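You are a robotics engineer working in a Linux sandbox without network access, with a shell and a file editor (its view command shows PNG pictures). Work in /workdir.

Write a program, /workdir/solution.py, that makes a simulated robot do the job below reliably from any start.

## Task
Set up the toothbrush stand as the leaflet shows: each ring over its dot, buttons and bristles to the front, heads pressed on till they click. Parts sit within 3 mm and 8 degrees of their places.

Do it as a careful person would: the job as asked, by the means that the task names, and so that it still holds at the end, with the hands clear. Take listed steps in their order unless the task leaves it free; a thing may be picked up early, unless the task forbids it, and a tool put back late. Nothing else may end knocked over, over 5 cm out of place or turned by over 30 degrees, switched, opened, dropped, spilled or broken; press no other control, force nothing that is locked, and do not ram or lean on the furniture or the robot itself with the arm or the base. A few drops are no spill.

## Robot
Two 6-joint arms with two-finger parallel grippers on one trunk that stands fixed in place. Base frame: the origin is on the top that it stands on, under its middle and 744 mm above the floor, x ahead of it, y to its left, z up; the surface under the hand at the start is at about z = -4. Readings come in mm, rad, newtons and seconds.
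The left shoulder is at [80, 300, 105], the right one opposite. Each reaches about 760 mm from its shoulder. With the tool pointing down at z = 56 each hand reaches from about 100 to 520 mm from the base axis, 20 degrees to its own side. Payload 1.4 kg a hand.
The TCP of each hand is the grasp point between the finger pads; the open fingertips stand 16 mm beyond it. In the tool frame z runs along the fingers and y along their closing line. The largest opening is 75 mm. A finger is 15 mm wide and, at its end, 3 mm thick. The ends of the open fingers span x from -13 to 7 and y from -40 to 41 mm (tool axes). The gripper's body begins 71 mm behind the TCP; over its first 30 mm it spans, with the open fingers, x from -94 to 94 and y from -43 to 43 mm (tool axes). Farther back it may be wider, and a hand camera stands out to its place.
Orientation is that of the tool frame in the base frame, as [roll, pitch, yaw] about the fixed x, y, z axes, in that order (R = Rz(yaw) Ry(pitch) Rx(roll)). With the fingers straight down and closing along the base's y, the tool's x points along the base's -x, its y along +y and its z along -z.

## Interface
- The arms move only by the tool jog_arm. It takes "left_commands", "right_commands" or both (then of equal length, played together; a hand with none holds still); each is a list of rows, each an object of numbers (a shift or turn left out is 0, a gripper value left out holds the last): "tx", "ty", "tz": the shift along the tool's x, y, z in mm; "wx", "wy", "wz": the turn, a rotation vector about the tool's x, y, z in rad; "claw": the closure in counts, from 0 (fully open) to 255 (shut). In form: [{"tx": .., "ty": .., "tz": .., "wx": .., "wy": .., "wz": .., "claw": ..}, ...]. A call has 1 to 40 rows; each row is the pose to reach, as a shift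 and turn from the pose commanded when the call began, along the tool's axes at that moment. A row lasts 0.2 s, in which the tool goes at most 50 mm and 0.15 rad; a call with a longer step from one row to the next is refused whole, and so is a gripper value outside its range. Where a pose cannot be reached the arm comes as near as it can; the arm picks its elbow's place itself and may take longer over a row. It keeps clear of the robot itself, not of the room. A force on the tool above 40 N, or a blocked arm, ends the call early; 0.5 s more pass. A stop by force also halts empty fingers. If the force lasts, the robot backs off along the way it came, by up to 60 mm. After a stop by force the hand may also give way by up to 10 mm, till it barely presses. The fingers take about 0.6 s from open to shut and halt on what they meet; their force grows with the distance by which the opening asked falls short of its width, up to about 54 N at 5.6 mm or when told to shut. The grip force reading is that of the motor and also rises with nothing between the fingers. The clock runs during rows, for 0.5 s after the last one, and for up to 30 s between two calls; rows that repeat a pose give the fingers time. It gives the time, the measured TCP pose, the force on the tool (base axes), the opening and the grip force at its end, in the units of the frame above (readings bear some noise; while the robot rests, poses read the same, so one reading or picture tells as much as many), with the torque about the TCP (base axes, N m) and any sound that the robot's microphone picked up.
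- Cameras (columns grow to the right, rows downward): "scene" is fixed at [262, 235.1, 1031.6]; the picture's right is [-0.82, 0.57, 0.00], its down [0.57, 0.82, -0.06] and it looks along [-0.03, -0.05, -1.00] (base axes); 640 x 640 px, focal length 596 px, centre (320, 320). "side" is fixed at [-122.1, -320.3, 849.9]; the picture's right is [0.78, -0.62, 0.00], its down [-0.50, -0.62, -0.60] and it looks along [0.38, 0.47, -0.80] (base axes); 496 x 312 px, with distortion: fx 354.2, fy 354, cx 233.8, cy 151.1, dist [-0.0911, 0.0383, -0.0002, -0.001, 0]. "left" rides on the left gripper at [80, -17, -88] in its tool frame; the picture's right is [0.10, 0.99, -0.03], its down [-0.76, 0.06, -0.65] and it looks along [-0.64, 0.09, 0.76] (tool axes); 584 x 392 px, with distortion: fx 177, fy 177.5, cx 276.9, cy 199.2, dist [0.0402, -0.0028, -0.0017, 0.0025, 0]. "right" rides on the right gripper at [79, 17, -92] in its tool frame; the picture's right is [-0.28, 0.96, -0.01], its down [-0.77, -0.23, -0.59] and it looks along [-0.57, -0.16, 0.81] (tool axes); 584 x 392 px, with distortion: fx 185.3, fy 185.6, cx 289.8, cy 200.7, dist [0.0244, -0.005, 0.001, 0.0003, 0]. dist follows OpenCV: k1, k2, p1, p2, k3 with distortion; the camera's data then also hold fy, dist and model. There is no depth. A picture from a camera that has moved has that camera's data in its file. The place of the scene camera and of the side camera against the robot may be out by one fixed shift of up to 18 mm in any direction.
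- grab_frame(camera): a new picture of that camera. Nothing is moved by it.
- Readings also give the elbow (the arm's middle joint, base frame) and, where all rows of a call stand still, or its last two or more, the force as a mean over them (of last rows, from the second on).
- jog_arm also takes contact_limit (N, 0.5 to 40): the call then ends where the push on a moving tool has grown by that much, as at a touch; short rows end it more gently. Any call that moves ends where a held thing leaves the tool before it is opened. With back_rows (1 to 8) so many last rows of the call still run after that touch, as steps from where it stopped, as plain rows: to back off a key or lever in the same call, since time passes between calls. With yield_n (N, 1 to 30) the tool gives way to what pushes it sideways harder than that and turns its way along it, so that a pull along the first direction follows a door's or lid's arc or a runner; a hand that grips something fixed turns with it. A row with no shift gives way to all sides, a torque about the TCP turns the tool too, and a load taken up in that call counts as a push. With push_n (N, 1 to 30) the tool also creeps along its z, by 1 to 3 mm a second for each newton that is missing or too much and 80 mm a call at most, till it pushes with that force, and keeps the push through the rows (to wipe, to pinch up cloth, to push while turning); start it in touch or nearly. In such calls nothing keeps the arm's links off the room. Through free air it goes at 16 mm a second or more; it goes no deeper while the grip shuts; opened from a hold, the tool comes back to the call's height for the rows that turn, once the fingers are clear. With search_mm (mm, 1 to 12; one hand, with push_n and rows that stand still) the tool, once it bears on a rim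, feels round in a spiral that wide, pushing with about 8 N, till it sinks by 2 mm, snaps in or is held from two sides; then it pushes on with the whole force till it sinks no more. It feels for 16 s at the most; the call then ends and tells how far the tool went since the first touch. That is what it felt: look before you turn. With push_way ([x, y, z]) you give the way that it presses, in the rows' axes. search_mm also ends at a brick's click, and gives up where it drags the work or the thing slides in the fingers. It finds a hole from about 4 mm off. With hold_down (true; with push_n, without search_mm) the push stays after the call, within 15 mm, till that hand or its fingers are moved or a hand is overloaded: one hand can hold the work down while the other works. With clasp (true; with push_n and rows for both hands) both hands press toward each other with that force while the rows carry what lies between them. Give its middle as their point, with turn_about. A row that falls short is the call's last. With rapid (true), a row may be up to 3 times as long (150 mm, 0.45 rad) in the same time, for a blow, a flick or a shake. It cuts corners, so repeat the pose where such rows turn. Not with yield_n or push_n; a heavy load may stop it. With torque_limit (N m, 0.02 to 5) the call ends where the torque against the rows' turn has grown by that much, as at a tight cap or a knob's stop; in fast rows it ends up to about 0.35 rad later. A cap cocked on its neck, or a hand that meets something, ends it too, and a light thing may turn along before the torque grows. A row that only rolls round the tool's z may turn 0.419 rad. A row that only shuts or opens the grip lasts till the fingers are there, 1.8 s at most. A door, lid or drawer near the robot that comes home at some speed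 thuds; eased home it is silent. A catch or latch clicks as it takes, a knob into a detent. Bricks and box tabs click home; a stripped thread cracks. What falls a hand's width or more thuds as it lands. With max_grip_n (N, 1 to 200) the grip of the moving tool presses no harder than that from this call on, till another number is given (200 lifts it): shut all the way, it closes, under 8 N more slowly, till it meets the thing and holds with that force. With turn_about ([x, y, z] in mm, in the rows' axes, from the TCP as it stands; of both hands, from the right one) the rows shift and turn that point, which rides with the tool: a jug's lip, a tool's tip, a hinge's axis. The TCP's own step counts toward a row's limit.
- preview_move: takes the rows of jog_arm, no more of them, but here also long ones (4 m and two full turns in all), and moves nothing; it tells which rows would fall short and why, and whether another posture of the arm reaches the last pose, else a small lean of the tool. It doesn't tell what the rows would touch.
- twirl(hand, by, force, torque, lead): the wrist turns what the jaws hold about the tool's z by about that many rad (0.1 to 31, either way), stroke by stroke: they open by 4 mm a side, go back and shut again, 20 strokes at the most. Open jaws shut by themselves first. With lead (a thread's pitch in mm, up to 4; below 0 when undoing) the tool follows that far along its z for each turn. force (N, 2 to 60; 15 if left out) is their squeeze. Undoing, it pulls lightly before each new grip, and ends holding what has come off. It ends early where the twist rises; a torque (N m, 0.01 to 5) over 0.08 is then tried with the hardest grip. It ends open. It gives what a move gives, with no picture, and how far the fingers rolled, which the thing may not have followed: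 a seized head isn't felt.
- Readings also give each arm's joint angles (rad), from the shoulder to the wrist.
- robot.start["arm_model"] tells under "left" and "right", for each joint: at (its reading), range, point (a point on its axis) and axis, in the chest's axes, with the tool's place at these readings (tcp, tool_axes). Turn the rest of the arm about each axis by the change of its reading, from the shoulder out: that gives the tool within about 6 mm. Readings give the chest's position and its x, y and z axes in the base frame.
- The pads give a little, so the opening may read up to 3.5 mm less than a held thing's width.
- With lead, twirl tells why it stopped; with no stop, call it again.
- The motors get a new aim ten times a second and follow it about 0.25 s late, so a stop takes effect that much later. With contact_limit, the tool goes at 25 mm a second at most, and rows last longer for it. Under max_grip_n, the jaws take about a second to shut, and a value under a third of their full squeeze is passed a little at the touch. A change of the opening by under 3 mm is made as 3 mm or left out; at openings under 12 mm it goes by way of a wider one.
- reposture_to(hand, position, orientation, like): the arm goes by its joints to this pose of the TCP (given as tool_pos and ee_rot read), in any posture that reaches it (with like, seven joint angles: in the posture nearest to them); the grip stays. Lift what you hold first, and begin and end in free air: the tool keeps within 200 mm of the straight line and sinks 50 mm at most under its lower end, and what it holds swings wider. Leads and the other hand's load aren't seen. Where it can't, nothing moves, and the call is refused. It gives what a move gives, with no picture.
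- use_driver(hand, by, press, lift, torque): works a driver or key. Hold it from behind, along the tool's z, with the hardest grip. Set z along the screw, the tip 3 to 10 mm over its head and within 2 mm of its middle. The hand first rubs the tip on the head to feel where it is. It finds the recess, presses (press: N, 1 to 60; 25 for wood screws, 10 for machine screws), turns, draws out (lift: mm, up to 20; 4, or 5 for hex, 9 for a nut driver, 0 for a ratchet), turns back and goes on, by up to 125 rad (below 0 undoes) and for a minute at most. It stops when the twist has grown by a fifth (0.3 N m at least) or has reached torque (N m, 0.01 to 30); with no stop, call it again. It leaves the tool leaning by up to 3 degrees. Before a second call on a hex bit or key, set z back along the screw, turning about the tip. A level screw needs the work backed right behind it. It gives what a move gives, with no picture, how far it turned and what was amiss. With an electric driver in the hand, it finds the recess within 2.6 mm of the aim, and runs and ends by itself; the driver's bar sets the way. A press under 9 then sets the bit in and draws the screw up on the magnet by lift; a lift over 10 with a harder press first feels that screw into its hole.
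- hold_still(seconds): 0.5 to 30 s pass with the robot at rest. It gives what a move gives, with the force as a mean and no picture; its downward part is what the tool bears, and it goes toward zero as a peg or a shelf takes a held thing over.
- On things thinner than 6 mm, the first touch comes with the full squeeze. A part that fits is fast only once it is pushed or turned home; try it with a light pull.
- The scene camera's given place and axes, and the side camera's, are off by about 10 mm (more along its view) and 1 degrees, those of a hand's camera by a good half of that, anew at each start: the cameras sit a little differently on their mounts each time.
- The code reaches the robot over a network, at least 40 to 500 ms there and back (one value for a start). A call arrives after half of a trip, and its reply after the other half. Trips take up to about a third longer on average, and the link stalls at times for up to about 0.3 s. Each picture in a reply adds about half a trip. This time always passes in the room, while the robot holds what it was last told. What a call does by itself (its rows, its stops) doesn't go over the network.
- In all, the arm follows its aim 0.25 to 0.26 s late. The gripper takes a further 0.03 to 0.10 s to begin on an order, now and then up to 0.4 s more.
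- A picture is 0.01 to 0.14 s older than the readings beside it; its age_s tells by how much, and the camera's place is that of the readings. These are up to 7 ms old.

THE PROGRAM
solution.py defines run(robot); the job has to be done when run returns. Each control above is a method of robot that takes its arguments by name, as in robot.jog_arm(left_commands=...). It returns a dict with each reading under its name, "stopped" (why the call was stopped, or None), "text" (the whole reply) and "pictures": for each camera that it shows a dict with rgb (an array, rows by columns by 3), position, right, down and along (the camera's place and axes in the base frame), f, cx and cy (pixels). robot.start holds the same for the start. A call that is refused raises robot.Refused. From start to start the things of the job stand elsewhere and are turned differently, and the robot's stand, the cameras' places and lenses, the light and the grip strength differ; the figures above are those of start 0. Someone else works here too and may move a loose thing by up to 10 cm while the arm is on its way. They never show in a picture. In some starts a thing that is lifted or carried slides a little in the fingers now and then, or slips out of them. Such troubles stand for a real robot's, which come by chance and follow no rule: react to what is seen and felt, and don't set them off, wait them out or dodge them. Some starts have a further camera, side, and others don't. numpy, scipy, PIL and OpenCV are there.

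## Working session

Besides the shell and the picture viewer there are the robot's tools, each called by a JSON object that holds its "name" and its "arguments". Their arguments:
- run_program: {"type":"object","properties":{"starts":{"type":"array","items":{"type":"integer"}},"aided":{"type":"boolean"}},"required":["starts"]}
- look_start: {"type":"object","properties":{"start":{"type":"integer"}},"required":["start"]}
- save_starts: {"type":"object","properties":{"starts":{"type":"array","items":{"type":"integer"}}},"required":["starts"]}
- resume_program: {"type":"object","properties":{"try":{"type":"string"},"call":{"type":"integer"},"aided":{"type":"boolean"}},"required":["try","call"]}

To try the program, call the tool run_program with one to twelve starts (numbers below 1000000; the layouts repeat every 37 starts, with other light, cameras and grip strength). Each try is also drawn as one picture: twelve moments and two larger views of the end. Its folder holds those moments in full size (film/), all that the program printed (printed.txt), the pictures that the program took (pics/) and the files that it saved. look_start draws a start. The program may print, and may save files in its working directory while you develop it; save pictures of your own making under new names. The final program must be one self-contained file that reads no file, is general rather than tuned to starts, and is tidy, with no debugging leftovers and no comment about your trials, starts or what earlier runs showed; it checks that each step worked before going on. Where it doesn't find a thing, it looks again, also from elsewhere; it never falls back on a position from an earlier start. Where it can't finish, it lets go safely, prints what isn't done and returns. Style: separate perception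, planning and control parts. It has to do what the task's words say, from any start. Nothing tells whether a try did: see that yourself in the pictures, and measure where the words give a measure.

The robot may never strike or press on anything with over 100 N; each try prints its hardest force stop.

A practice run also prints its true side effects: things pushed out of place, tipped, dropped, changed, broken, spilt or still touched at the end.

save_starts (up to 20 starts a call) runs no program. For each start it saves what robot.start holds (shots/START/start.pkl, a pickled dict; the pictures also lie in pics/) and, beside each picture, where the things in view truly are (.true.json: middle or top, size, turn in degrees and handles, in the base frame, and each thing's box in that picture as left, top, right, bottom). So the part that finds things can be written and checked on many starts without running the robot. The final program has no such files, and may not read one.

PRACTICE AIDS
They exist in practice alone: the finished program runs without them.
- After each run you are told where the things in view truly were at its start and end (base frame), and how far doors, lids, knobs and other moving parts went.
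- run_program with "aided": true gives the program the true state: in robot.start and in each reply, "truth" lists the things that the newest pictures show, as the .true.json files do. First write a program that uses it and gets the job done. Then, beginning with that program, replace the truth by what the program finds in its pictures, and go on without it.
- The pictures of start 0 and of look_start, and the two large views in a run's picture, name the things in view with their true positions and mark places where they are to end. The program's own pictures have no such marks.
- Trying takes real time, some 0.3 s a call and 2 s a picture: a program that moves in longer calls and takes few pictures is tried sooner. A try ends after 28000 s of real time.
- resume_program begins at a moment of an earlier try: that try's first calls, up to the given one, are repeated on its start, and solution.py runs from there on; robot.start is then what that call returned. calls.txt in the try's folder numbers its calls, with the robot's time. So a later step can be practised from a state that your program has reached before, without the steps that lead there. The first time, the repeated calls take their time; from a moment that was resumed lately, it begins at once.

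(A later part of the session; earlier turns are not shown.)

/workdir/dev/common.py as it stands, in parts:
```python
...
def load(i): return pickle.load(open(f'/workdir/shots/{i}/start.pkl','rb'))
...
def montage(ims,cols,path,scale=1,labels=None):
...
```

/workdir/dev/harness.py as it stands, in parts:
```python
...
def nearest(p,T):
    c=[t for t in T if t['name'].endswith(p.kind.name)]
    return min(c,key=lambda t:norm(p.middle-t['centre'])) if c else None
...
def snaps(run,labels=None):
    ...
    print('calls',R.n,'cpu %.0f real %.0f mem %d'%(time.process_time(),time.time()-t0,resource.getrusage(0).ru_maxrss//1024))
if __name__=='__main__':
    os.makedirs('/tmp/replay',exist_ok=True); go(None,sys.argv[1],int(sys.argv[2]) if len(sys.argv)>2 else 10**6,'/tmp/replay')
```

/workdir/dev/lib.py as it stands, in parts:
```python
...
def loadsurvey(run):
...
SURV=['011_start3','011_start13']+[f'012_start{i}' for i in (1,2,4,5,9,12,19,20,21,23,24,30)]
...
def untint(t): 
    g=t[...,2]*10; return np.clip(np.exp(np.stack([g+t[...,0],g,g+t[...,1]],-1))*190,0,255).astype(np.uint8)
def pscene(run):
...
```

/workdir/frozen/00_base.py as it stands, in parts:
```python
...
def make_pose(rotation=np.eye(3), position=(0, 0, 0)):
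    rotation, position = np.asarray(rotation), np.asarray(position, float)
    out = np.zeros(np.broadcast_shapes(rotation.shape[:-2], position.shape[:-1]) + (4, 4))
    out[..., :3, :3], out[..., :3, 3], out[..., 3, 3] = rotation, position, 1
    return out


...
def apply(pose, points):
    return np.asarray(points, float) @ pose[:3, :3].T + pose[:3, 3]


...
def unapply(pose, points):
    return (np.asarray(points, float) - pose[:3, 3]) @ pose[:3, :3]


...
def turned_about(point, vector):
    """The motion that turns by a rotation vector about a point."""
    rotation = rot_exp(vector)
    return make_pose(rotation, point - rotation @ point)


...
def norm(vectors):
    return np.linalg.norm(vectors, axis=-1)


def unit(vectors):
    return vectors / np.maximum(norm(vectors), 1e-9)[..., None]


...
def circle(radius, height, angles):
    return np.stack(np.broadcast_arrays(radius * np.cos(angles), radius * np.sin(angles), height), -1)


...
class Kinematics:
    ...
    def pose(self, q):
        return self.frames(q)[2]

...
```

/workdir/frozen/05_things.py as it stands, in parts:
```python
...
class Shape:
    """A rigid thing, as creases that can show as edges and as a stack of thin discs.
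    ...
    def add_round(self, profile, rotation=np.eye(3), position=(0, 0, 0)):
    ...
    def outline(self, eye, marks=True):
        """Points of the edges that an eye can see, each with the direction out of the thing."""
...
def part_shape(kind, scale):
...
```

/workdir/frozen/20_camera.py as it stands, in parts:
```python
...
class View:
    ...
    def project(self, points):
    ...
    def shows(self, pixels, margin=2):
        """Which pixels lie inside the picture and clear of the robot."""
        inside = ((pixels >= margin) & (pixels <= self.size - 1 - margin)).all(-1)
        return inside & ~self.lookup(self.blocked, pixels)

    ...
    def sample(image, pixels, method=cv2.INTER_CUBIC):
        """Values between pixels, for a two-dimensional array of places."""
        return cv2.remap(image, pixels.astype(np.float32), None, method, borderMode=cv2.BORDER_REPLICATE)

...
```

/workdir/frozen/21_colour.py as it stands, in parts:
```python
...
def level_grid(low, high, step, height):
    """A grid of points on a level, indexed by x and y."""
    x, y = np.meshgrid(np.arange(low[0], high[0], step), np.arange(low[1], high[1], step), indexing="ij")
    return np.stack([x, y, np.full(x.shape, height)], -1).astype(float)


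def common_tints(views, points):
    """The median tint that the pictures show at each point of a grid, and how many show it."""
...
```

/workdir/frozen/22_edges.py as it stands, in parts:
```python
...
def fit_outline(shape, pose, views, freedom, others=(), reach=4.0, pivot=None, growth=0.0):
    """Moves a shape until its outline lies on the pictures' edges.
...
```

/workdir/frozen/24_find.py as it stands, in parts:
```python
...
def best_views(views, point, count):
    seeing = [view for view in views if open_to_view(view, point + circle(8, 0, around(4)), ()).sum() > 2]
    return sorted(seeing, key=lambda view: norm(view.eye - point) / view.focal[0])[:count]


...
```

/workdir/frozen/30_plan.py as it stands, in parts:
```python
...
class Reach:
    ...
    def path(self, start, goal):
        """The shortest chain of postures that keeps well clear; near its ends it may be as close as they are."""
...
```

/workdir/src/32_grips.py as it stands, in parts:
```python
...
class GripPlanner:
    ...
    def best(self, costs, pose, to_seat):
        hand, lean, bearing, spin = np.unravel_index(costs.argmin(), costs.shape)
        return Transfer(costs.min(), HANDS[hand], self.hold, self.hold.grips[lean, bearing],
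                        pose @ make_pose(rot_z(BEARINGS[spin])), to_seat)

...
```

View /workdir/pics/a.png

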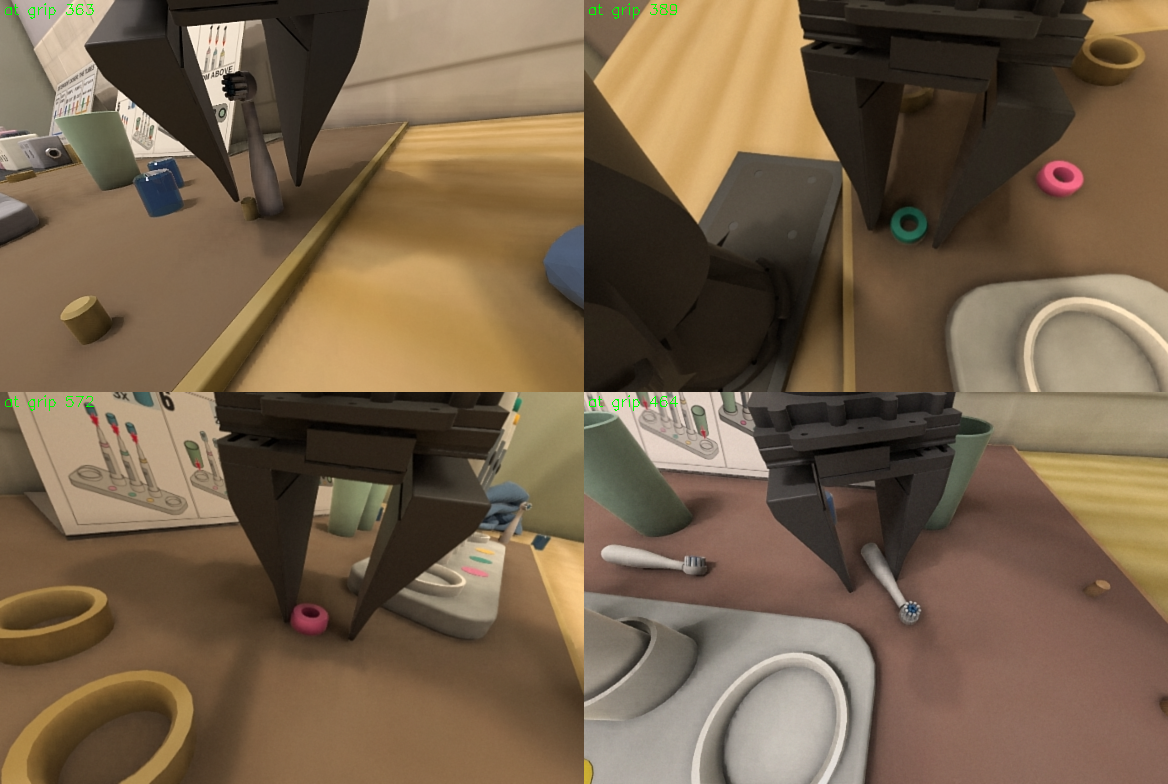

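```bash
cd /workdir/dev && cat > t56.py <<'E'
from harness import *
# pulls in the survey, by sign
for r in SURV:
    s,V,F,cal,sh=loadsurvey(r); o=''
    for h in HANDS:
        P=np.array([v.posture.pull for v in V if v.name==h])*1e3
        o+=f' {np.percentile(P,85,axis=0).round().astype(int)}{np.percentile(P,15,axis=0).round().astype(int)}'
    print(r[-2:],o)
E
python t56.py; cat > t57.py <<'E'
from harness import *
ims=[]
for r in SURV[:6]:
    V,cal,sh,S,T=pscene(r)
    g=level_grid((-220,180),(130,400),0.7,8); t,c=common_tints(V,apply(S.site.pose,g*S.site.scale)); ims.append(untint(t)[::-1]); print(r,S.palette.colours['board'],S.palette.colours['table'])
montage(ims,6,'a.png',1.0)
E
python t57.py
```

```text
t3  [ 9 15 17 14 20 17][  2 -11 -22 -12  -9 -11] [ 3 12 17 15 12 15][ -9  -7 -16 -17 -17 -13]
13  [ 8  9 13 12 14 10][ -8  -9 -16 -19 -15 -13] [ 1 10 10 10  9  9][ -8  -8 -20 -11 -17 -13]
t1  [ 8  9 14 10 17 10][ -6 -13 -15 -11 -14 -11] [ 5 11 10 11 14 14][ -7  -9 -22 -13 -17 -13]
t2  [ 6 11 13 11 16 12][ -6  -9 -20 -10 -14 -15] [ 3 11 14 10 16 10][ -7 -10 -17 -13 -18 -10]
t4  [ 6 11 14 11 19 12][ -4 -11 -20  -9 -16 -14] [ 2  9 16 10 15 14][ -7  -9 -16 -15 -17 -17]
t5  [ 7 12 15 11 18 10][ -4  -9 -22 -10 -12  -9] [ 3 10  8 11 13 10][ -5  -9 -18 -11 -18 -10]
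t9  [10  8 10 11 18  6][ -8  -9 -18 -11 -17  -8] [ 2 13 13 12 15 14][ -6  -7 -21 -13 -16 -11]
12  [ 7 14  9 14 17 12][ -6 -10 -22 -12 -18 -13] [ 4 14  7 11 16 13][ -4 -10 -19 -10 -18  -8]
19  [ 8 11 14 16 21  9][ -5  -7 -18 -15 -16  -8] [ 9 11  9 15 16 11][ -6 -11 -20 -12 -20  -6]
20  [11 12 15 10 15 13][ -5  -6 -21  -9 -15 -13] [ 2  9 12 15 14  9][ -8  -8 -20 -13 -20 -12]
21  [ 8  9 15 11 14  8][ -6 -16 -15 -15 -14 -15] [ 4 11  9 15 15 10][-10  -9 -21 -11 -17  -7]
23  [ 6 11 16 16 15  8][ -1 -10 -19 -19 -13 -15] [ 7  6 12  9 15 18][ -7  -9 -17 -16 -15 -12]
24  [ 7 12 12 14 19 11][  0 -10 -20 -12 -14 -15] [ 5 12 14 11 15 13][ -6 -10 -18 -15 -17 -11]
30  [ 6 12 13  8 18  7][  0 -11 -19 -12 -16 -13] [ 6 11 15  8 14 19][ -8 -10 -17 -10 -15 -12]
011_start3 [ 0.19 -0.22 -0.06] [ 0.18 -0.35 -0.01]
011_start13 [ 0.17 -0.21 -0.06] [ 0.15 -0.24 -0.02]
012_start1 [ 0.18 -0.18 -0.06] [ 0.14 -0.29 -0.02]
012_start2 [ 0.18 -0.06 -0.06] [ 0.19 -0.13 -0.02]
012_start4 [ 0.16 -0.13 -0.05] [ 0.15 -0.13 -0.03]
012_start5 [ 0.23 -0.1  -0.04] [ 0.23 -0.25 -0.01]
```

View /workdir/pics/a.png

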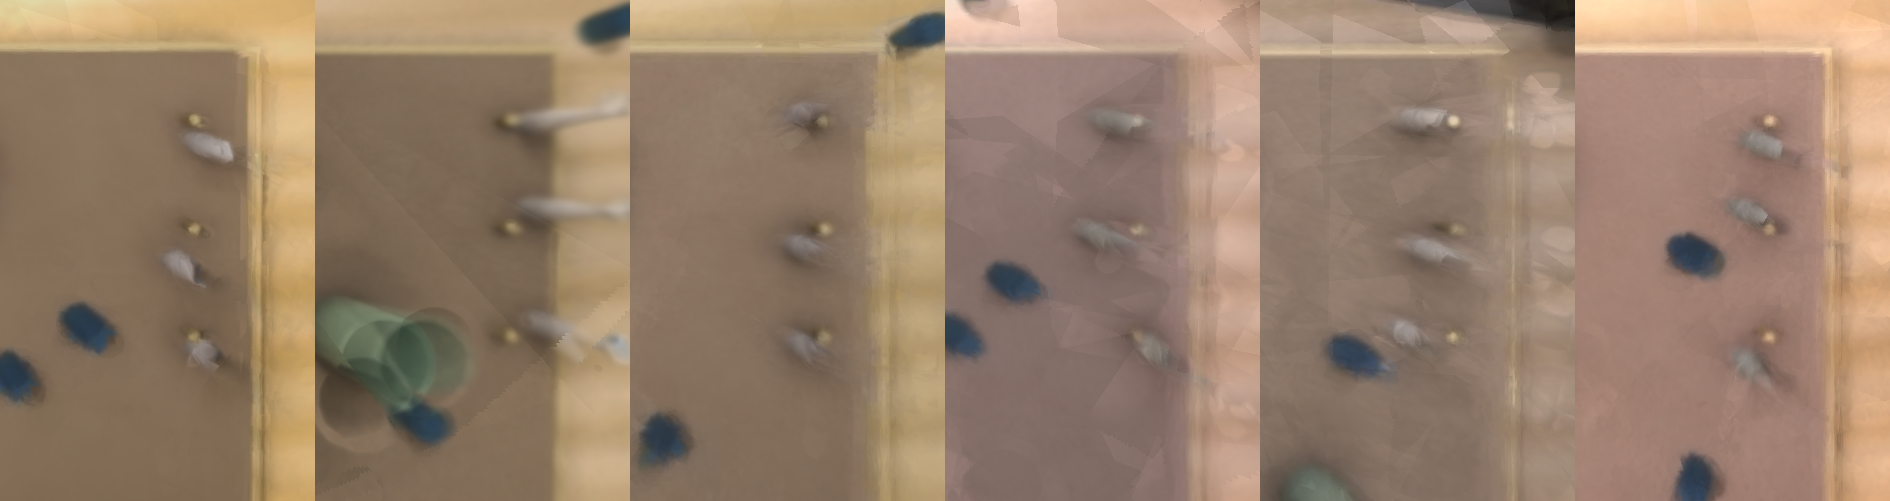

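```bash
cd /workdir/dev && cat > t58.py <<'E'
from harness import *
ims=[]
for run in ('024_start0','024_start3','024_start5','024_start6','024_start7'):
    VV=[]
    for l,n,V,S,p,T in snaps(run,('examine','watch','at grip')):
        if n<480: VV+=V; site=S.site
    e=np.array(site.board_edges)/site.scale; print(run,site.scale,e)
    for x in (45,-30,-105):
        P=site.board_pose@make_pose(position=site.scale*np.array([x,316,0])); near=best_views(list({v.eye.tobytes():v for v in VV}.values()),P[:3,3],8); best=None
        for R,H in itertools.product((3.6,4,4.4),(8,9,10)):
            sh=Shape(site.scale); sh.add_round(((R,0),(R,H))); f=fit_outline(sh,P,near,np.diag([2,2,.5,0,0,0]),(),3)
            if not best or f.support>best[0]: best=(f.support,R,H,unapply(site.board_pose,f.pose[:3,3])/site.scale)
        print('   %.2f'%best[0],*best[1:])
E
python t58.py; cat > t59.py <<'E'
from harness import *
import glob
def edge_evidence(part, view, shifts):
    points, outward = part.shape.outline(unapply(part.pose, view.eye))
    points, outward = apply(part.pose, points), outward @ part.pose[:3, :3].T
    along = unit(view.project(points + 0.1 * np.cross(unit(points - view.eye), outward)) - view.project(points))
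    pixels = view.project(points + shifts[:, None])
    soft=cv2.GaussianBlur(view.levels,(0,0),BL)
    lengthwise, across = (norm(view.sample(soft, pixels + step,cv2.INTER_LINEAR) - view.sample(soft, pixels - step,cv2.INTER_LINEAR)) for step in (along, along[:, ::-1] * [1, -1]))
    e=(across-1.5*lengthwise)/(across+K)
    return ((np.maximum(e,0)-B)*view.shows(pixels)).mean(1)
BL,K,B=[float(x) for x in os.environ.get('P','0.6,12,0.2').split(',')]
def in_hand(part,view):
    tool=view.tool; pivot=apply(tool,(0,0,8)); rows=[]
    grid=level_grid((-8,-4),(9,36),2,0).reshape(-1,3)[:,:2]; grid=np.vstack([grid,grid+[0,1]])
    for turn in np.linspace(-.48,.48,17):
        moved=replace(part,pose=turned_about(pivot,turn*tool[:3,1])@part.pose)
        shifts=grid@[np.cross(tool[:3,1],moved.pose[:3,2]),-moved.pose[:3,2]]
        sc=edge_evidence(moved,view,shifts); rows+=list(np.c_[sc,grid,0*sc+turn])
    rows=np.array(rows); near=(abs(rows[:,1:])<=[2,2,.07]).all(1)
    return rows[near][rows[near,0].argmax()],rows[rows[:,0].argmax()]
if __name__=='__main__':
  f='cache/held.pkl'
  if not os.path.exists(f):
    D=[]
    for d in sorted(glob.glob('../runs/02[14]_*')):
        run=os.path.basename(d)
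        for l,n,V,S,p,T in snaps(run,('hover','lifted','jam')):
            t=nearest(p,T); V[0].tints=None
            if t and (l!='jam' or run[2]=='4' or n%7==0): D.append((run,l,n,V[0],S.site.scale,replace(p,shape=None),t,S.palette))
    pickle.dump(D,open(f,'wb'))
  R={}; t0=time.time()
  for run,l,n,v,sc,p,t,pal in pickle.load(open(f,'rb'))[int(sys.argv[1])::2]:
    p.shape=part_shape(p.kind,sc); a,b=in_hand(p,v); d=p.middle-t['centre']-[-1.3,0,1.5]; tilt=np.degrees(np.arccos(p.pose[2,2])); moved=norm(d)>4 or abs(tilt-t['tilt'])>5; v.__dict__.pop('levels')
    if moved or b[0]-a[0]>.03: print(run[2]+run[-2:],l[:3],n,p.kind.name[:4],'true',d.round(),t['tilt']-round(tilt),'| %.2f'%a[0],b)
    if not moved: R.setdefault(p.kind.name,[]).append((a[0],b[0]-a[0]))
  for k,r in R.items(): r=np.array(r); print(k,len(r),np.percentile(r[:,0],(0,10,50)),np.percentile(r[:,1],(50,90,100)))
  print(time.time()-t0)
E
python t59.py 0 > /tmp/a0; python t59.py 1 >/tmp/a1; cat /tmp/a0 /tmp/a1 | tr -s ' ' | sort | head -100
```

```text
024_start0 0.9987584096613255 [100.5 361.  361. ]
   0.80 3.6 10 [ 46.35 316.32   0.66]
   0.83 4 10 [-28.08 315.9    0.73]
   0.77 4.4 10 [-104.55  315.69   -0.31]
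024_start3 0.9882310341922185 [102.  362.5 361. ]
   0.82 4 9 [ 45.43 316.29   0.67]
   0.83 4 9 [-29.6  316.55   0.48]
   0.90 4 8 [-104.52  316.34    0.48]
024_start5 0.9647197306034905 [102.  362.5 361. ]
   0.89 4 10 [ 45.19 315.83   0.81]
   0.86 4.4 10 [-30.2  315.38   0.49]
   0.87 4 9 [-105.12  315.63    0.36]
024_start6 0.9359212195430572 [102.  361.  359.5]
   0.82 4 10 [ 44.33 316.31   0.58]
   0.68 4 10 [-30.33 316.09   0.67]
   0.66 4 10 [-104.79  316.11    0.51]
024_start7 0.9919571598078246 [100.5 359.5 359.5]
   0.56 4 10 [ 44.73 314.82   0.07]
   0.46 4 9 [-30.16 315.83  -0.33]
   0.53 4.4 10 [-104.43  315.11    0.23]
120 hov 519 cove true [-1. 0. 1.] 0 | 0.24 [0.28 4. 1. 0.18]
120 hov 98 hand true [ 1. -0. 0.] 0 | 0.25 [0.28 4. 0. 0.06]
120 lif 517 cove true [-0. -1. 0.] 0 | 0.18 [0.25 4. 1. 0.18]
1t2 hov 211 hand true [-1. 3. 25.] 0 | 0.08 [ 0.22 4. 27. 0. ]
1t2 hov 716 head true [ 2. -2. -1.] 0 | 0.02 [ 0.12 0. 12. -0.3 ]
1t2 hov 757 head true [ 1. -1. 0.] 0 | -0.00 [ 0.11 -8. 31. 0.12]
1t2 hov 839 cove true [ 0. 0. -1.] 0 | 0.09 [0.16 8. 1. 0.18]
1t2 hov 879 cove true [-0. -0. -1.] 0 | 0.09 [0.15 8. 2. 0.18]
1t2 hov 927 cup true [2. 1. 0.] 1 | 0.15 [0.19 6. 2. 0. ]
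1t2 hov 967 cup true [-0. -1. 3.] 0 | 0.14 [0.27 4. 4. 0. ]
1t2 jam 154 hand true [ 0. 0. 25.] 0 | 0.07 [ 0.19 2. 25. 0. ]
1t2 lif 714 head true [ 1. -1. -0.] 1 | 0.06 [ 0.11 4. 12. -0.48]
1t2 lif 755 head true [ 1. -0. 0.] 1 | 0.03 [ 0.13 -4. 2. -0.3 ]
1t2 lif 837 cove true [ 2. -0. -1.] 0 | 0.15 [0.22 8. 1. 0.18]
1t2 lif 965 cup true [-0. -1. 2.] -1 | 0.26 [0.29 2. 3. 0. ]
1t4 hov 1507 cup true [ 5. 9. -3.] 18 | 0.05 [ 0.25 -4. 0. 0.3 ]
1t4 hov 1557 cup true [ 1. -1. 0.] 0 | 0.29 [ 0.35 -4. 5. 0.18]
1t4 hov 196 hand true [-1. 3. 18.] 8 | 0.04 [ 0.23 -2. 19. -0.18]
1t4 hov 446 hand true [ 1. 0. 12.] 7 | 0.01 [ 0.12 4. 12. 0.12]
1t4 hov 560 hand true [-1. -5. 9.] 7 | -0.01 [ 0.15 2. 11. -0.18]
1t4 hov 662 hand true [-3. -4. 3.] 7 | 0.04 [ 0.17 6. 7. -0.18]
1t4 hov 758 hand true [-4. -4. 3.] 8 | 0.05 [ 0.14 4. 6. -0.18]
1t4 hov 92 hand true [ 2. -2. 20.] -1 | 0.11 [ 0.24 0. 20. 0. ]
1t4 jam 161 hand true [ 2. -3. 19.] 0 | 0.16 [ 0.27 -2. 19. 0. ]
1t4 jam 217 hand true [12. 0. 8.] 8 | 0.02 [ 0.1 -2. 16. 0.3]
1t4 jam 504 hand true [ 3. 3. 10.] 3 | 0.06 [ 0.12 4. 11. 0. ]
1t4 jam 581 hand true [-1. -6. 4.] 8 | 0.00 [ 0.14 2. 11. -0.18]
1t4 jam 637 hand true [-1. -5. 2.] 7 | 0.01 [ 0.16 6. 7. -0.18]
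1t4 jam 672 hand true [-1. -3. 2.] 12 | 0.05 [ 0.17 6. 7. -0.18]
1t4 jam 693 hand true [-1. -4. 2.] 10 | 0.05 [ 0.15 8. 7. -0.12]
1t4 jam 735 hand true [-1. -6. 1.] 10 | 0.07 [ 0.16 6. 6. -0.12]
1t4 lif 1505 cup true [ 3. -2. -1.] 1 | 0.18 [0.23 4. 2. 0. ]
1t4 lif 1554 cup true [ 2. -0. 0.] -1 | 0.14 [ 0.2 -4. 7. 0.18]
1t4 lif 1575 cup true [ 0. -1. -1.] 1 | 0.21 [0.26 4. 0. 0. ]
1t4 lif 443 hand true [-0. 1. 11.] 7 | 0.06 [ 0.18 4. 20. 0.06]
1t4 lif 90 hand true [ 3. 1. 20.] 0 | 0.08 [ 0.21 -2. 20. -0.06]
1t4 lif 921 hand true [1. 2. 1.] 1 | 0.07 [ 0.1 0. -3. 0. ]
1t9 hov 122 hand true [-0. -6. 28.] 16 | 0.00 [ 0.08 0. -1. -0.36]
1t9 hov 506 head true [ 2. -2. -0.] -1 | 0.09 [ 0.17 8. 14. -0.36]
1t9 jam 154 hand true [-2. -9. 20.] 26 | -0.02 [ 0.03 8. 29. -0.42]
1t9 lif 504 head true [ 1. -1. 1.] 1 | 0.06 [ 0.14 4. 14. -0.18]
25.037161350250244
25.863189458847046
4t0 hov 371 head true [ 3. 6. 27.] 12 | -0.00 [ 0.14 -8. 32. -0.36]
4t0 hov 525 head true [ 4. 1. -1.] 0 | 0.09 [ 0.11 -2. -2. -0.18]
4t0 hov 579 head true [-2. -2. -0.] 3 | 0.03 [ 0.06 2. -3. 0.24]
4t0 hov 728 head true [-2. -0. 15.] 3 | 0.01 [ 0.09 -6. 8. 0. ]
4t0 hov 838 cove true [ 1. 1. -1.] 0 | 0.14 [0.18 6. 0. 0.06]
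4t0 jam 381 head true [ 1. 4. 26.] 13 | 0.00 [ 0.07 -8. 34. -0.36]
4t0 jam 392 head true [ 1. 4. 24.] 13 | -0.00 [ 0.1 -8. 28. -0.24]
4t0 jam 403 head true [ 0. 3. 25.] 14 | -0.01 [ 0.09 -8. 27. -0.3 ]
4t0 jam 414 head true [-1. 2. 16.] 17 | -0.00 [ 0.08 -8. 32. -0.42]
4t0 jam 425 head true [ 1. 2. 25.] 19 | -0.02 [ 0.1 -6. 33. -0.48]
4t0 lif 369 head true [ 7. -2. 27.] 12 | 0.00 [ 0.12 -8. 27. -0.24]
4t0 lif 497 head true [0. 1. 0.] 3 | 0.09 [ 0.13 0. 9. -0.06]
4t1 hov 804 cove true [-1. -1. -0.] 0 | 0.18 [0.21 4. 1. 0.06]
4t1 jam 584 ring true [-1. -0. -1.] 20 | -0.01 [ 0.16 6. -1. 0.48]
4t1 jam 592 ring true [-0. -1. -2.] 24 | -0.03 [ 0.21 4. -2. 0.48]
4t1 jam 600 ring true [-0. -1. -2.] 17 | -0.01 [ 0.19 4. -2. 0.48]
4t1 jam 608 ring true [-0. -1. -2.] 10 | 0.13 [0.26 8. 0. 0.48]
4t1 lif 181 hand true [ 1. 1. -1.] -1 | 0.09 [ 0.13 6. -2. 0.12]
4t3 hov 285 head true [ 0. -1. -1.] 2 | 0.06 [ 0.1 4. 5. -0.48]
4t3 hov 329 head true [ 2. 1. -2.] 1 | 0.17 [0.22 4. 1. 0. ]
4t3 hov 368 head true [-1. -0. -1.] 1 | 0.12 [ 0.16 2. 0. -0.18]
4t3 lif 283 head true [-1. -2. 0.] 2 | 0.05 [ 0.11 -2. 2. -0.48]
4t5 hov 122 hand true [-1. -3. 1.] 2 | 0.06 [0.1 6. 2. 0.24]
4t5 hov 368 head true [-1. 0. -1.] 2 | 0.10 [ 0.13 4. 0. -0.06]
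4t5 hov 414 head true [0. 1. 1.] 1 | 0.05 [ 0.09 0. 8. -0.48]
4t5 lif 328 head true [1. 1. 0.] 2 | 0.05 [ 0.11 8. 1. -0.06]
4t5 lif 514 cove true [-1. -1. 1.] -1 | 0.21 [0.29 6. 0. 0.18]
4t6 hov 448 head true [ 0. -0. 1.] 0 | 0.04 [ 0.08 -6. 12. -0.48]
4t6 hov 602 cup true [ 1. -1. 1.] 0 | 0.12 [0.17 8. 4. 0. ]
4t7 lif 154 hand true [ 1. -2. -2.] 1 | 0.15 [ 0.19 -2. 29. -0.06]
cover 21 [0.15 0.18 0.2 ] [0.01 0.03 0.08]
cover 22 [0.09 0.14 0.23] [0. 0.06 0.07]
cup 19 [0.12 0.16 0.21] [0.01 0.05 0.05]
cup 19 [0.13 0.15 0.23] [0. 0.04 0.14]
handle 36 [0.07 0.13 0.2 ] [0. 0.02 0.04]
handle 37 [0.06 0.11 0.21] [0. 0.02 0.04]
head 31 [0.03 0.05 0.1 ] [0.01 0.06 0.1 ]
head 34 [-0. 0.05 0.09] [0.02 0.04 0.11]
ring 26 [0.21 0.27 0.3 ] [0. 0.01 0.02]
ring 26 [0.24 0.28 0.32] [0. 0. 0.01]
```

```bash
cd /workdir/dev && cat > t60.py <<'E'
from harness import *
ims=[];lab=[]
for run,l,n,v,sc,p,t,pal in pickle.load(open('cache/held.pkl','rb')):
    if p.kind is HEAD and l=='hover':
        p.shape=part_shape(p.kind,sc); u=v.project(apply(p.pose,p.shape.outline(unapply(p.pose,v.eye))[0])); c=v.project(p.middle); s=2.6; M=np.array([[-s,0,80+s*c[0]],[0,-s,190+s*c[1]]])
        im=cv2.warpAffine((255*(v.rgb/255)**.6).astype(np.uint8),M,(160,380),flags=cv2.INTER_CUBIC)
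        for q,ok in zip(u@M[:,:2].T+M[:,2],v.shows(u)): cv2.circle(im,(int(q[0]*8),int(q[1]*8)),5,(0,255,0) if ok else (255,0,0),-1,cv2.LINE_AA,3)
        ims.append(im); lab.append(f'{run[2]}{run[-2:]} {n}')
montage(ims[:24],12,'a.png',1.0,lab)
E
python t60.py
```

```text
(no output)
```

View /workdir/pics/a.png

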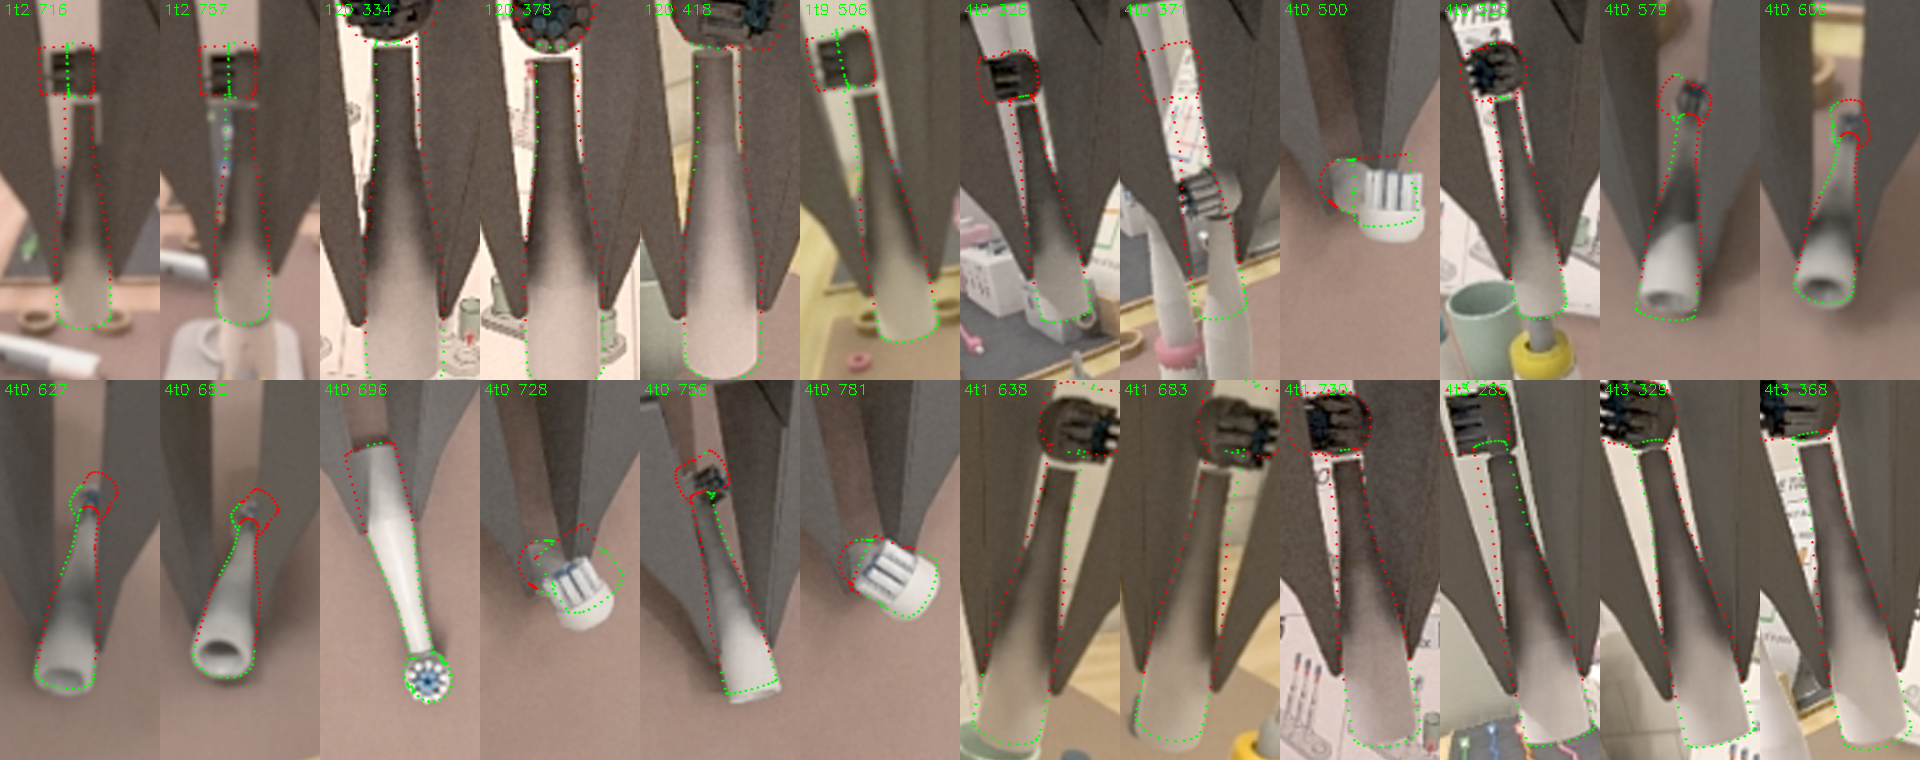

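```bash
cd /workdir/dev && python - <<'E'
s=open('t59.py').read()
s=s.replace("*view.shows(pixels)).mean(1)",").mean(1)").replace("-B)",")")
s=s.replace("rows+=list(np.c_[sc,grid,0*sc+turn])","rows+=list(np.c_[sc-.012*np.sqrt(abs(grid[:,0]))-.05*np.sqrt(abs(turn)),grid,0*sc+turn])")
s=s.replace("level_grid((-8,-4),(9,36),2,0)","level_grid((-6,-4),(7,32),2,0)").replace("    if moved or b[0]-a[0]>.03:","    if moved and not (l=='jam' and run[2]=='1') or not moved and b[0]-a[0]>.02:")
open('t59.py','w').write(s)
E
python t59.py 0 > /tmp/a0 & python t59.py 1 >/tmp/a1; wait; cat /tmp/a0 /tmp/a1 | tr -s ' ' | sort | head -100
```

```text
120 hov 418 head true [0. 0. 0.] 0 | 0.45 [0.49 4. 1. 0.12]
120 hov 98 hand true [ 1. -0. 0.] 0 | 0.45 [0.49 4. 0. 0.06]
120 lif 416 head true [ 0. -0. -0.] 0 | 0.46 [0.48 2. 0. 0.12]
120 lif 517 cove true [-0. -1. 0.] 0 | 0.42 [0.5 4. 1. 0.18]
120 lif 96 hand true [ 2. 0. -0.] 1 | 0.46 [0.49 4. 1. 0.06]
15.672485828399658
16.24973225593567
1t2 hov 211 hand true [-1. 3. 25.] 0 | 0.26 [ 0.43 2. 26. 0. ]
1t2 hov 716 head true [ 2. -2. -1.] 0 | 0.18 [ 0.32 0. 14. 0. ]
1t2 hov 757 head true [ 1. -1. 0.] 0 | 0.17 [ 0.27 0. 15. -0.06]
1t2 hov 839 cove true [ 0. 0. -1.] 0 | 0.29 [0.34 6. 1. 0.18]
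1t2 hov 879 cove true [-0. -0. -1.] 0 | 0.28 [0.31 0. 1. 0.18]
1t2 hov 967 cup true [-0. -1. 3.] 0 | 0.35 [0.47 4. 4. 0. ]
1t2 lif 714 head true [ 1. -1. -0.] 1 | 0.18 [ 0.3 -2. 13. -0.06]
1t2 lif 755 head true [ 1. -0. 0.] 1 | 0.19 [ 0.32 0. 14. -0.12]
1t2 lif 965 cup true [-0. -1. 2.] -1 | 0.48 [0.52 2. 3. 0. ]
1t4 hov 1507 cup true [ 5. 9. -3.] 18 | 0.24 [ 0.44 -4. -1. 0.3 ]
1t4 hov 1557 cup true [ 1. -1. 0.] 0 | 0.63 [ 0.69 -2. 2. 0.12]
1t4 hov 196 hand true [-1. 3. 18.] 8 | 0.21 [ 0.42 -2. 19. -0.18]
1t4 hov 446 hand true [ 1. 0. 12.] 7 | 0.18 [ 0.29 4. 12. 0.06]
1t4 hov 560 hand true [-1. -5. 9.] 7 | 0.13 [ 0.34 2. 11. -0.18]
1t4 hov 662 hand true [-3. -4. 3.] 7 | 0.20 [ 0.35 6. 7. -0.18]
1t4 hov 758 hand true [-4. -4. 3.] 8 | 0.23 [ 0.33 4. 6. -0.18]
1t4 hov 92 hand true [ 2. -2. 20.] -1 | 0.29 [ 0.46 0. 20. 0. ]
1t4 lif 1402 cup true [ 1. -1. -1.] 0 | 0.52 [0.55 4. 2. 0. ]
1t4 lif 1505 cup true [ 3. -2. -1.] 1 | 0.42 [0.47 4. 2. 0. ]
1t4 lif 1554 cup true [ 2. -0. 0.] -1 | 0.34 [ 0.4 -2. 3. 0.12]
1t4 lif 1575 cup true [ 0. -1. -1.] 1 | 0.46 [0.52 4. 0. 0. ]
1t4 lif 443 hand true [-0. 1. 11.] 7 | 0.23 [ 0.36 0. 23. 0. ]
1t4 lif 90 hand true [ 3. 1. 20.] 0 | 0.25 [ 0.41 -2. 20. -0.06]
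1t4 lif 921 hand true [1. 2. 1.] 1 | 0.27 [ 0.3 0. -3. 0. ]
1t9 hov 122 hand true [-0. -6. 28.] 16 | 0.16 [ 0.26 0. -2. -0.36]
1t9 lif 504 head true [ 1. -1. 1.] 1 | 0.32 [ 0.37 4. 14. -0.18]
4t0 hov 371 head true [ 3. 6. 27.] 12 | 0.21 [ 0.26 0. 31. -0.12]
4t0 hov 525 head true [ 4. 1. -1.] 0 | 0.42 [0.42 0. 0. 0. ]
4t0 hov 579 head true [-2. -2. -0.] 3 | 0.23 [ 0.28 0. -2. 0.18]
4t0 hov 652 head true [-1. -2. 1.] 5 | 0.36 [ 0.42 -2. 3. 0.12]
4t0 hov 728 head true [-2. -0. 15.] 3 | 0.14 [ 0.27 -6. 8. 0. ]
4t0 hov 756 head true [ 2. -3. -1.] 2 | 0.32 [0.36 0. 4. 0. ]
4t0 jam 381 head true [ 1. 4. 26.] 13 | 0.22 [ 0.24 0. -3. -0.12]
4t0 jam 392 head true [ 1. 4. 24.] 13 | 0.22 [ 0.24 0. -3. 0. ]
4t0 jam 403 head true [ 0. 3. 25.] 14 | 0.19 [ 0.25 0. 22. 0.06]
4t0 jam 414 head true [-1. 2. 16.] 17 | 0.25 [ 0.25 0. -2. 0. ]
4t0 jam 425 head true [ 1. 2. 25.] 19 | 0.23 [ 0.23 0. -2. 0. ]
4t0 lif 369 head true [ 7. -2. 27.] 12 | 0.24 [ 0.28 0. 19. 0. ]
4t0 lif 497 head true [0. 1. 0.] 3 | 0.26 [ 0.29 0. 7. -0.06]
4t0 lif 625 head true [-1. 3. 1.] 3 | 0.25 [0.27 0. 2. 0.12]
4t0 lif 649 head true [-0. 0. 1.] 4 | 0.37 [0.4 0. 0. 0.12]
4t0 lif 725 head true [ 0. -2. 1.] 0 | 0.26 [ 0.28 0. -4. 0. ]
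4t0 lif 754 head true [ 2. 1. -0.] 1 | 0.35 [0.39 0. 3. 0. ]
4t0 lif 778 head true [ 2. -2. 1.] 1 | 0.22 [ 0.26 -4. 8. 0. ]
4t0 lif 835 cove true [ 1. -2. -1.] 0 | 0.39 [0.44 0. 0. 0.12]
4t1 hov 157 hand true [ 1. -0. -1.] 1 | 0.37 [ 0.41 4. -2. 0.06]
4t1 hov 183 hand true [ 0. -0. -1.] 0 | 0.40 [ 0.43 4. -1. 0.06]
4t1 hov 804 cove true [-1. -1. -0.] 0 | 0.37 [0.4 4. 1. 0.06]
4t1 hov 836 cove true [-0. -2. -1.] -1 | 0.43 [0.45 4. 0. 0.12]
4t1 jam 584 ring true [-1. -0. -1.] 20 | 0.18 [ 0.33 0. -2. 0.48]
4t1 jam 592 ring true [-0. -1. -2.] 24 | 0.18 [ 0.36 4. -2. 0.48]
4t1 jam 600 ring true [-0. -1. -2.] 17 | 0.15 [ 0.33 4. -2. 0.48]
4t1 jam 608 ring true [-0. -1. -2.] 10 | 0.34 [0.39 6. 0. 0.48]
4t1 lif 155 hand true [ 0. -0. -1.] -1 | 0.37 [ 0.4 4. -1. 0.06]
4t1 lif 181 hand true [ 1. 1. -1.] -1 | 0.26 [ 0.33 6. -2. 0.12]
4t1 lif 392 ring true [-0. -2. 0.] 1 | 0.44 [ 0.46 0. -2. -0.18]
4t1 lif 681 head true [4. 1. 1.] 0 | 0.42 [0.48 0. 3. 0. ]
4t3 hov 285 head true [ 0. -1. -1.] 2 | 0.33 [ 0.44 0. 3. -0.42]
4t3 lif 283 head true [-1. -2. 0.] 2 | 0.37 [ 0.45 0. 3. -0.36]
4t5 hov 517 cove true [-1. 0. -0.] 0 | 0.39 [0.41 4. 0. 0.18]
4t5 lif 328 head true [1. 1. 0.] 2 | 0.37 [ 0.39 4. 0. -0.06]
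4t5 lif 366 head true [ 1. -0. 1.] 2 | 0.33 [ 0.35 0. 0. -0.12]
4t5 lif 412 head true [ 2. -1. 1.] 1 | 0.39 [ 0.41 0. 0. -0.12]
4t5 lif 514 cove true [-1. -1. 1.] -1 | 0.44 [0.5 6. 0. 0.18]
4t6 hov 407 head true [ 0. -0. -1.] 1 | 0.23 [ 0.27 0. 0. -0.18]
4t6 lif 134 hand true [-2. 1. -0.] 1 | 0.34 [ 0.38 6. -2. 0.12]
4t7 hov 157 hand true [ 1. 1. -2.] 0 | 0.40 [ 0.43 0. -3. -0.06]
4t7 lif 154 hand true [ 1. -2. -2.] 1 | 0.47 [ 0.55 -2. -4. -0.06]
cover 21 [0.37 0.39 0.43] [0. 0.03 0.08]
cover 22 [0.28 0.35 0.48] [0. 0.02 0.06]
cup 19 [0.34 0.41 0.48] [0. 0.05 0.07]
cup 19 [0.35 0.4 0.54] [0. 0.03 0.12]
handle 36 [0.31 0.35 0.45] [0. 0.04 0.08]
handle 37 [0.26 0.38 0.46] [0. 0.03 0.07]
head 31 [0.18 0.27 0.37] [0.02 0.06 0.12]
head 34 [0.17 0.24 0.36] [0. 0.04 0.15]
ring 26 [0.43 0.49 0.53] [0. 0. 0.]
ring 26 [0.44 0.47 0.51] [0. 0. 0.02]
```

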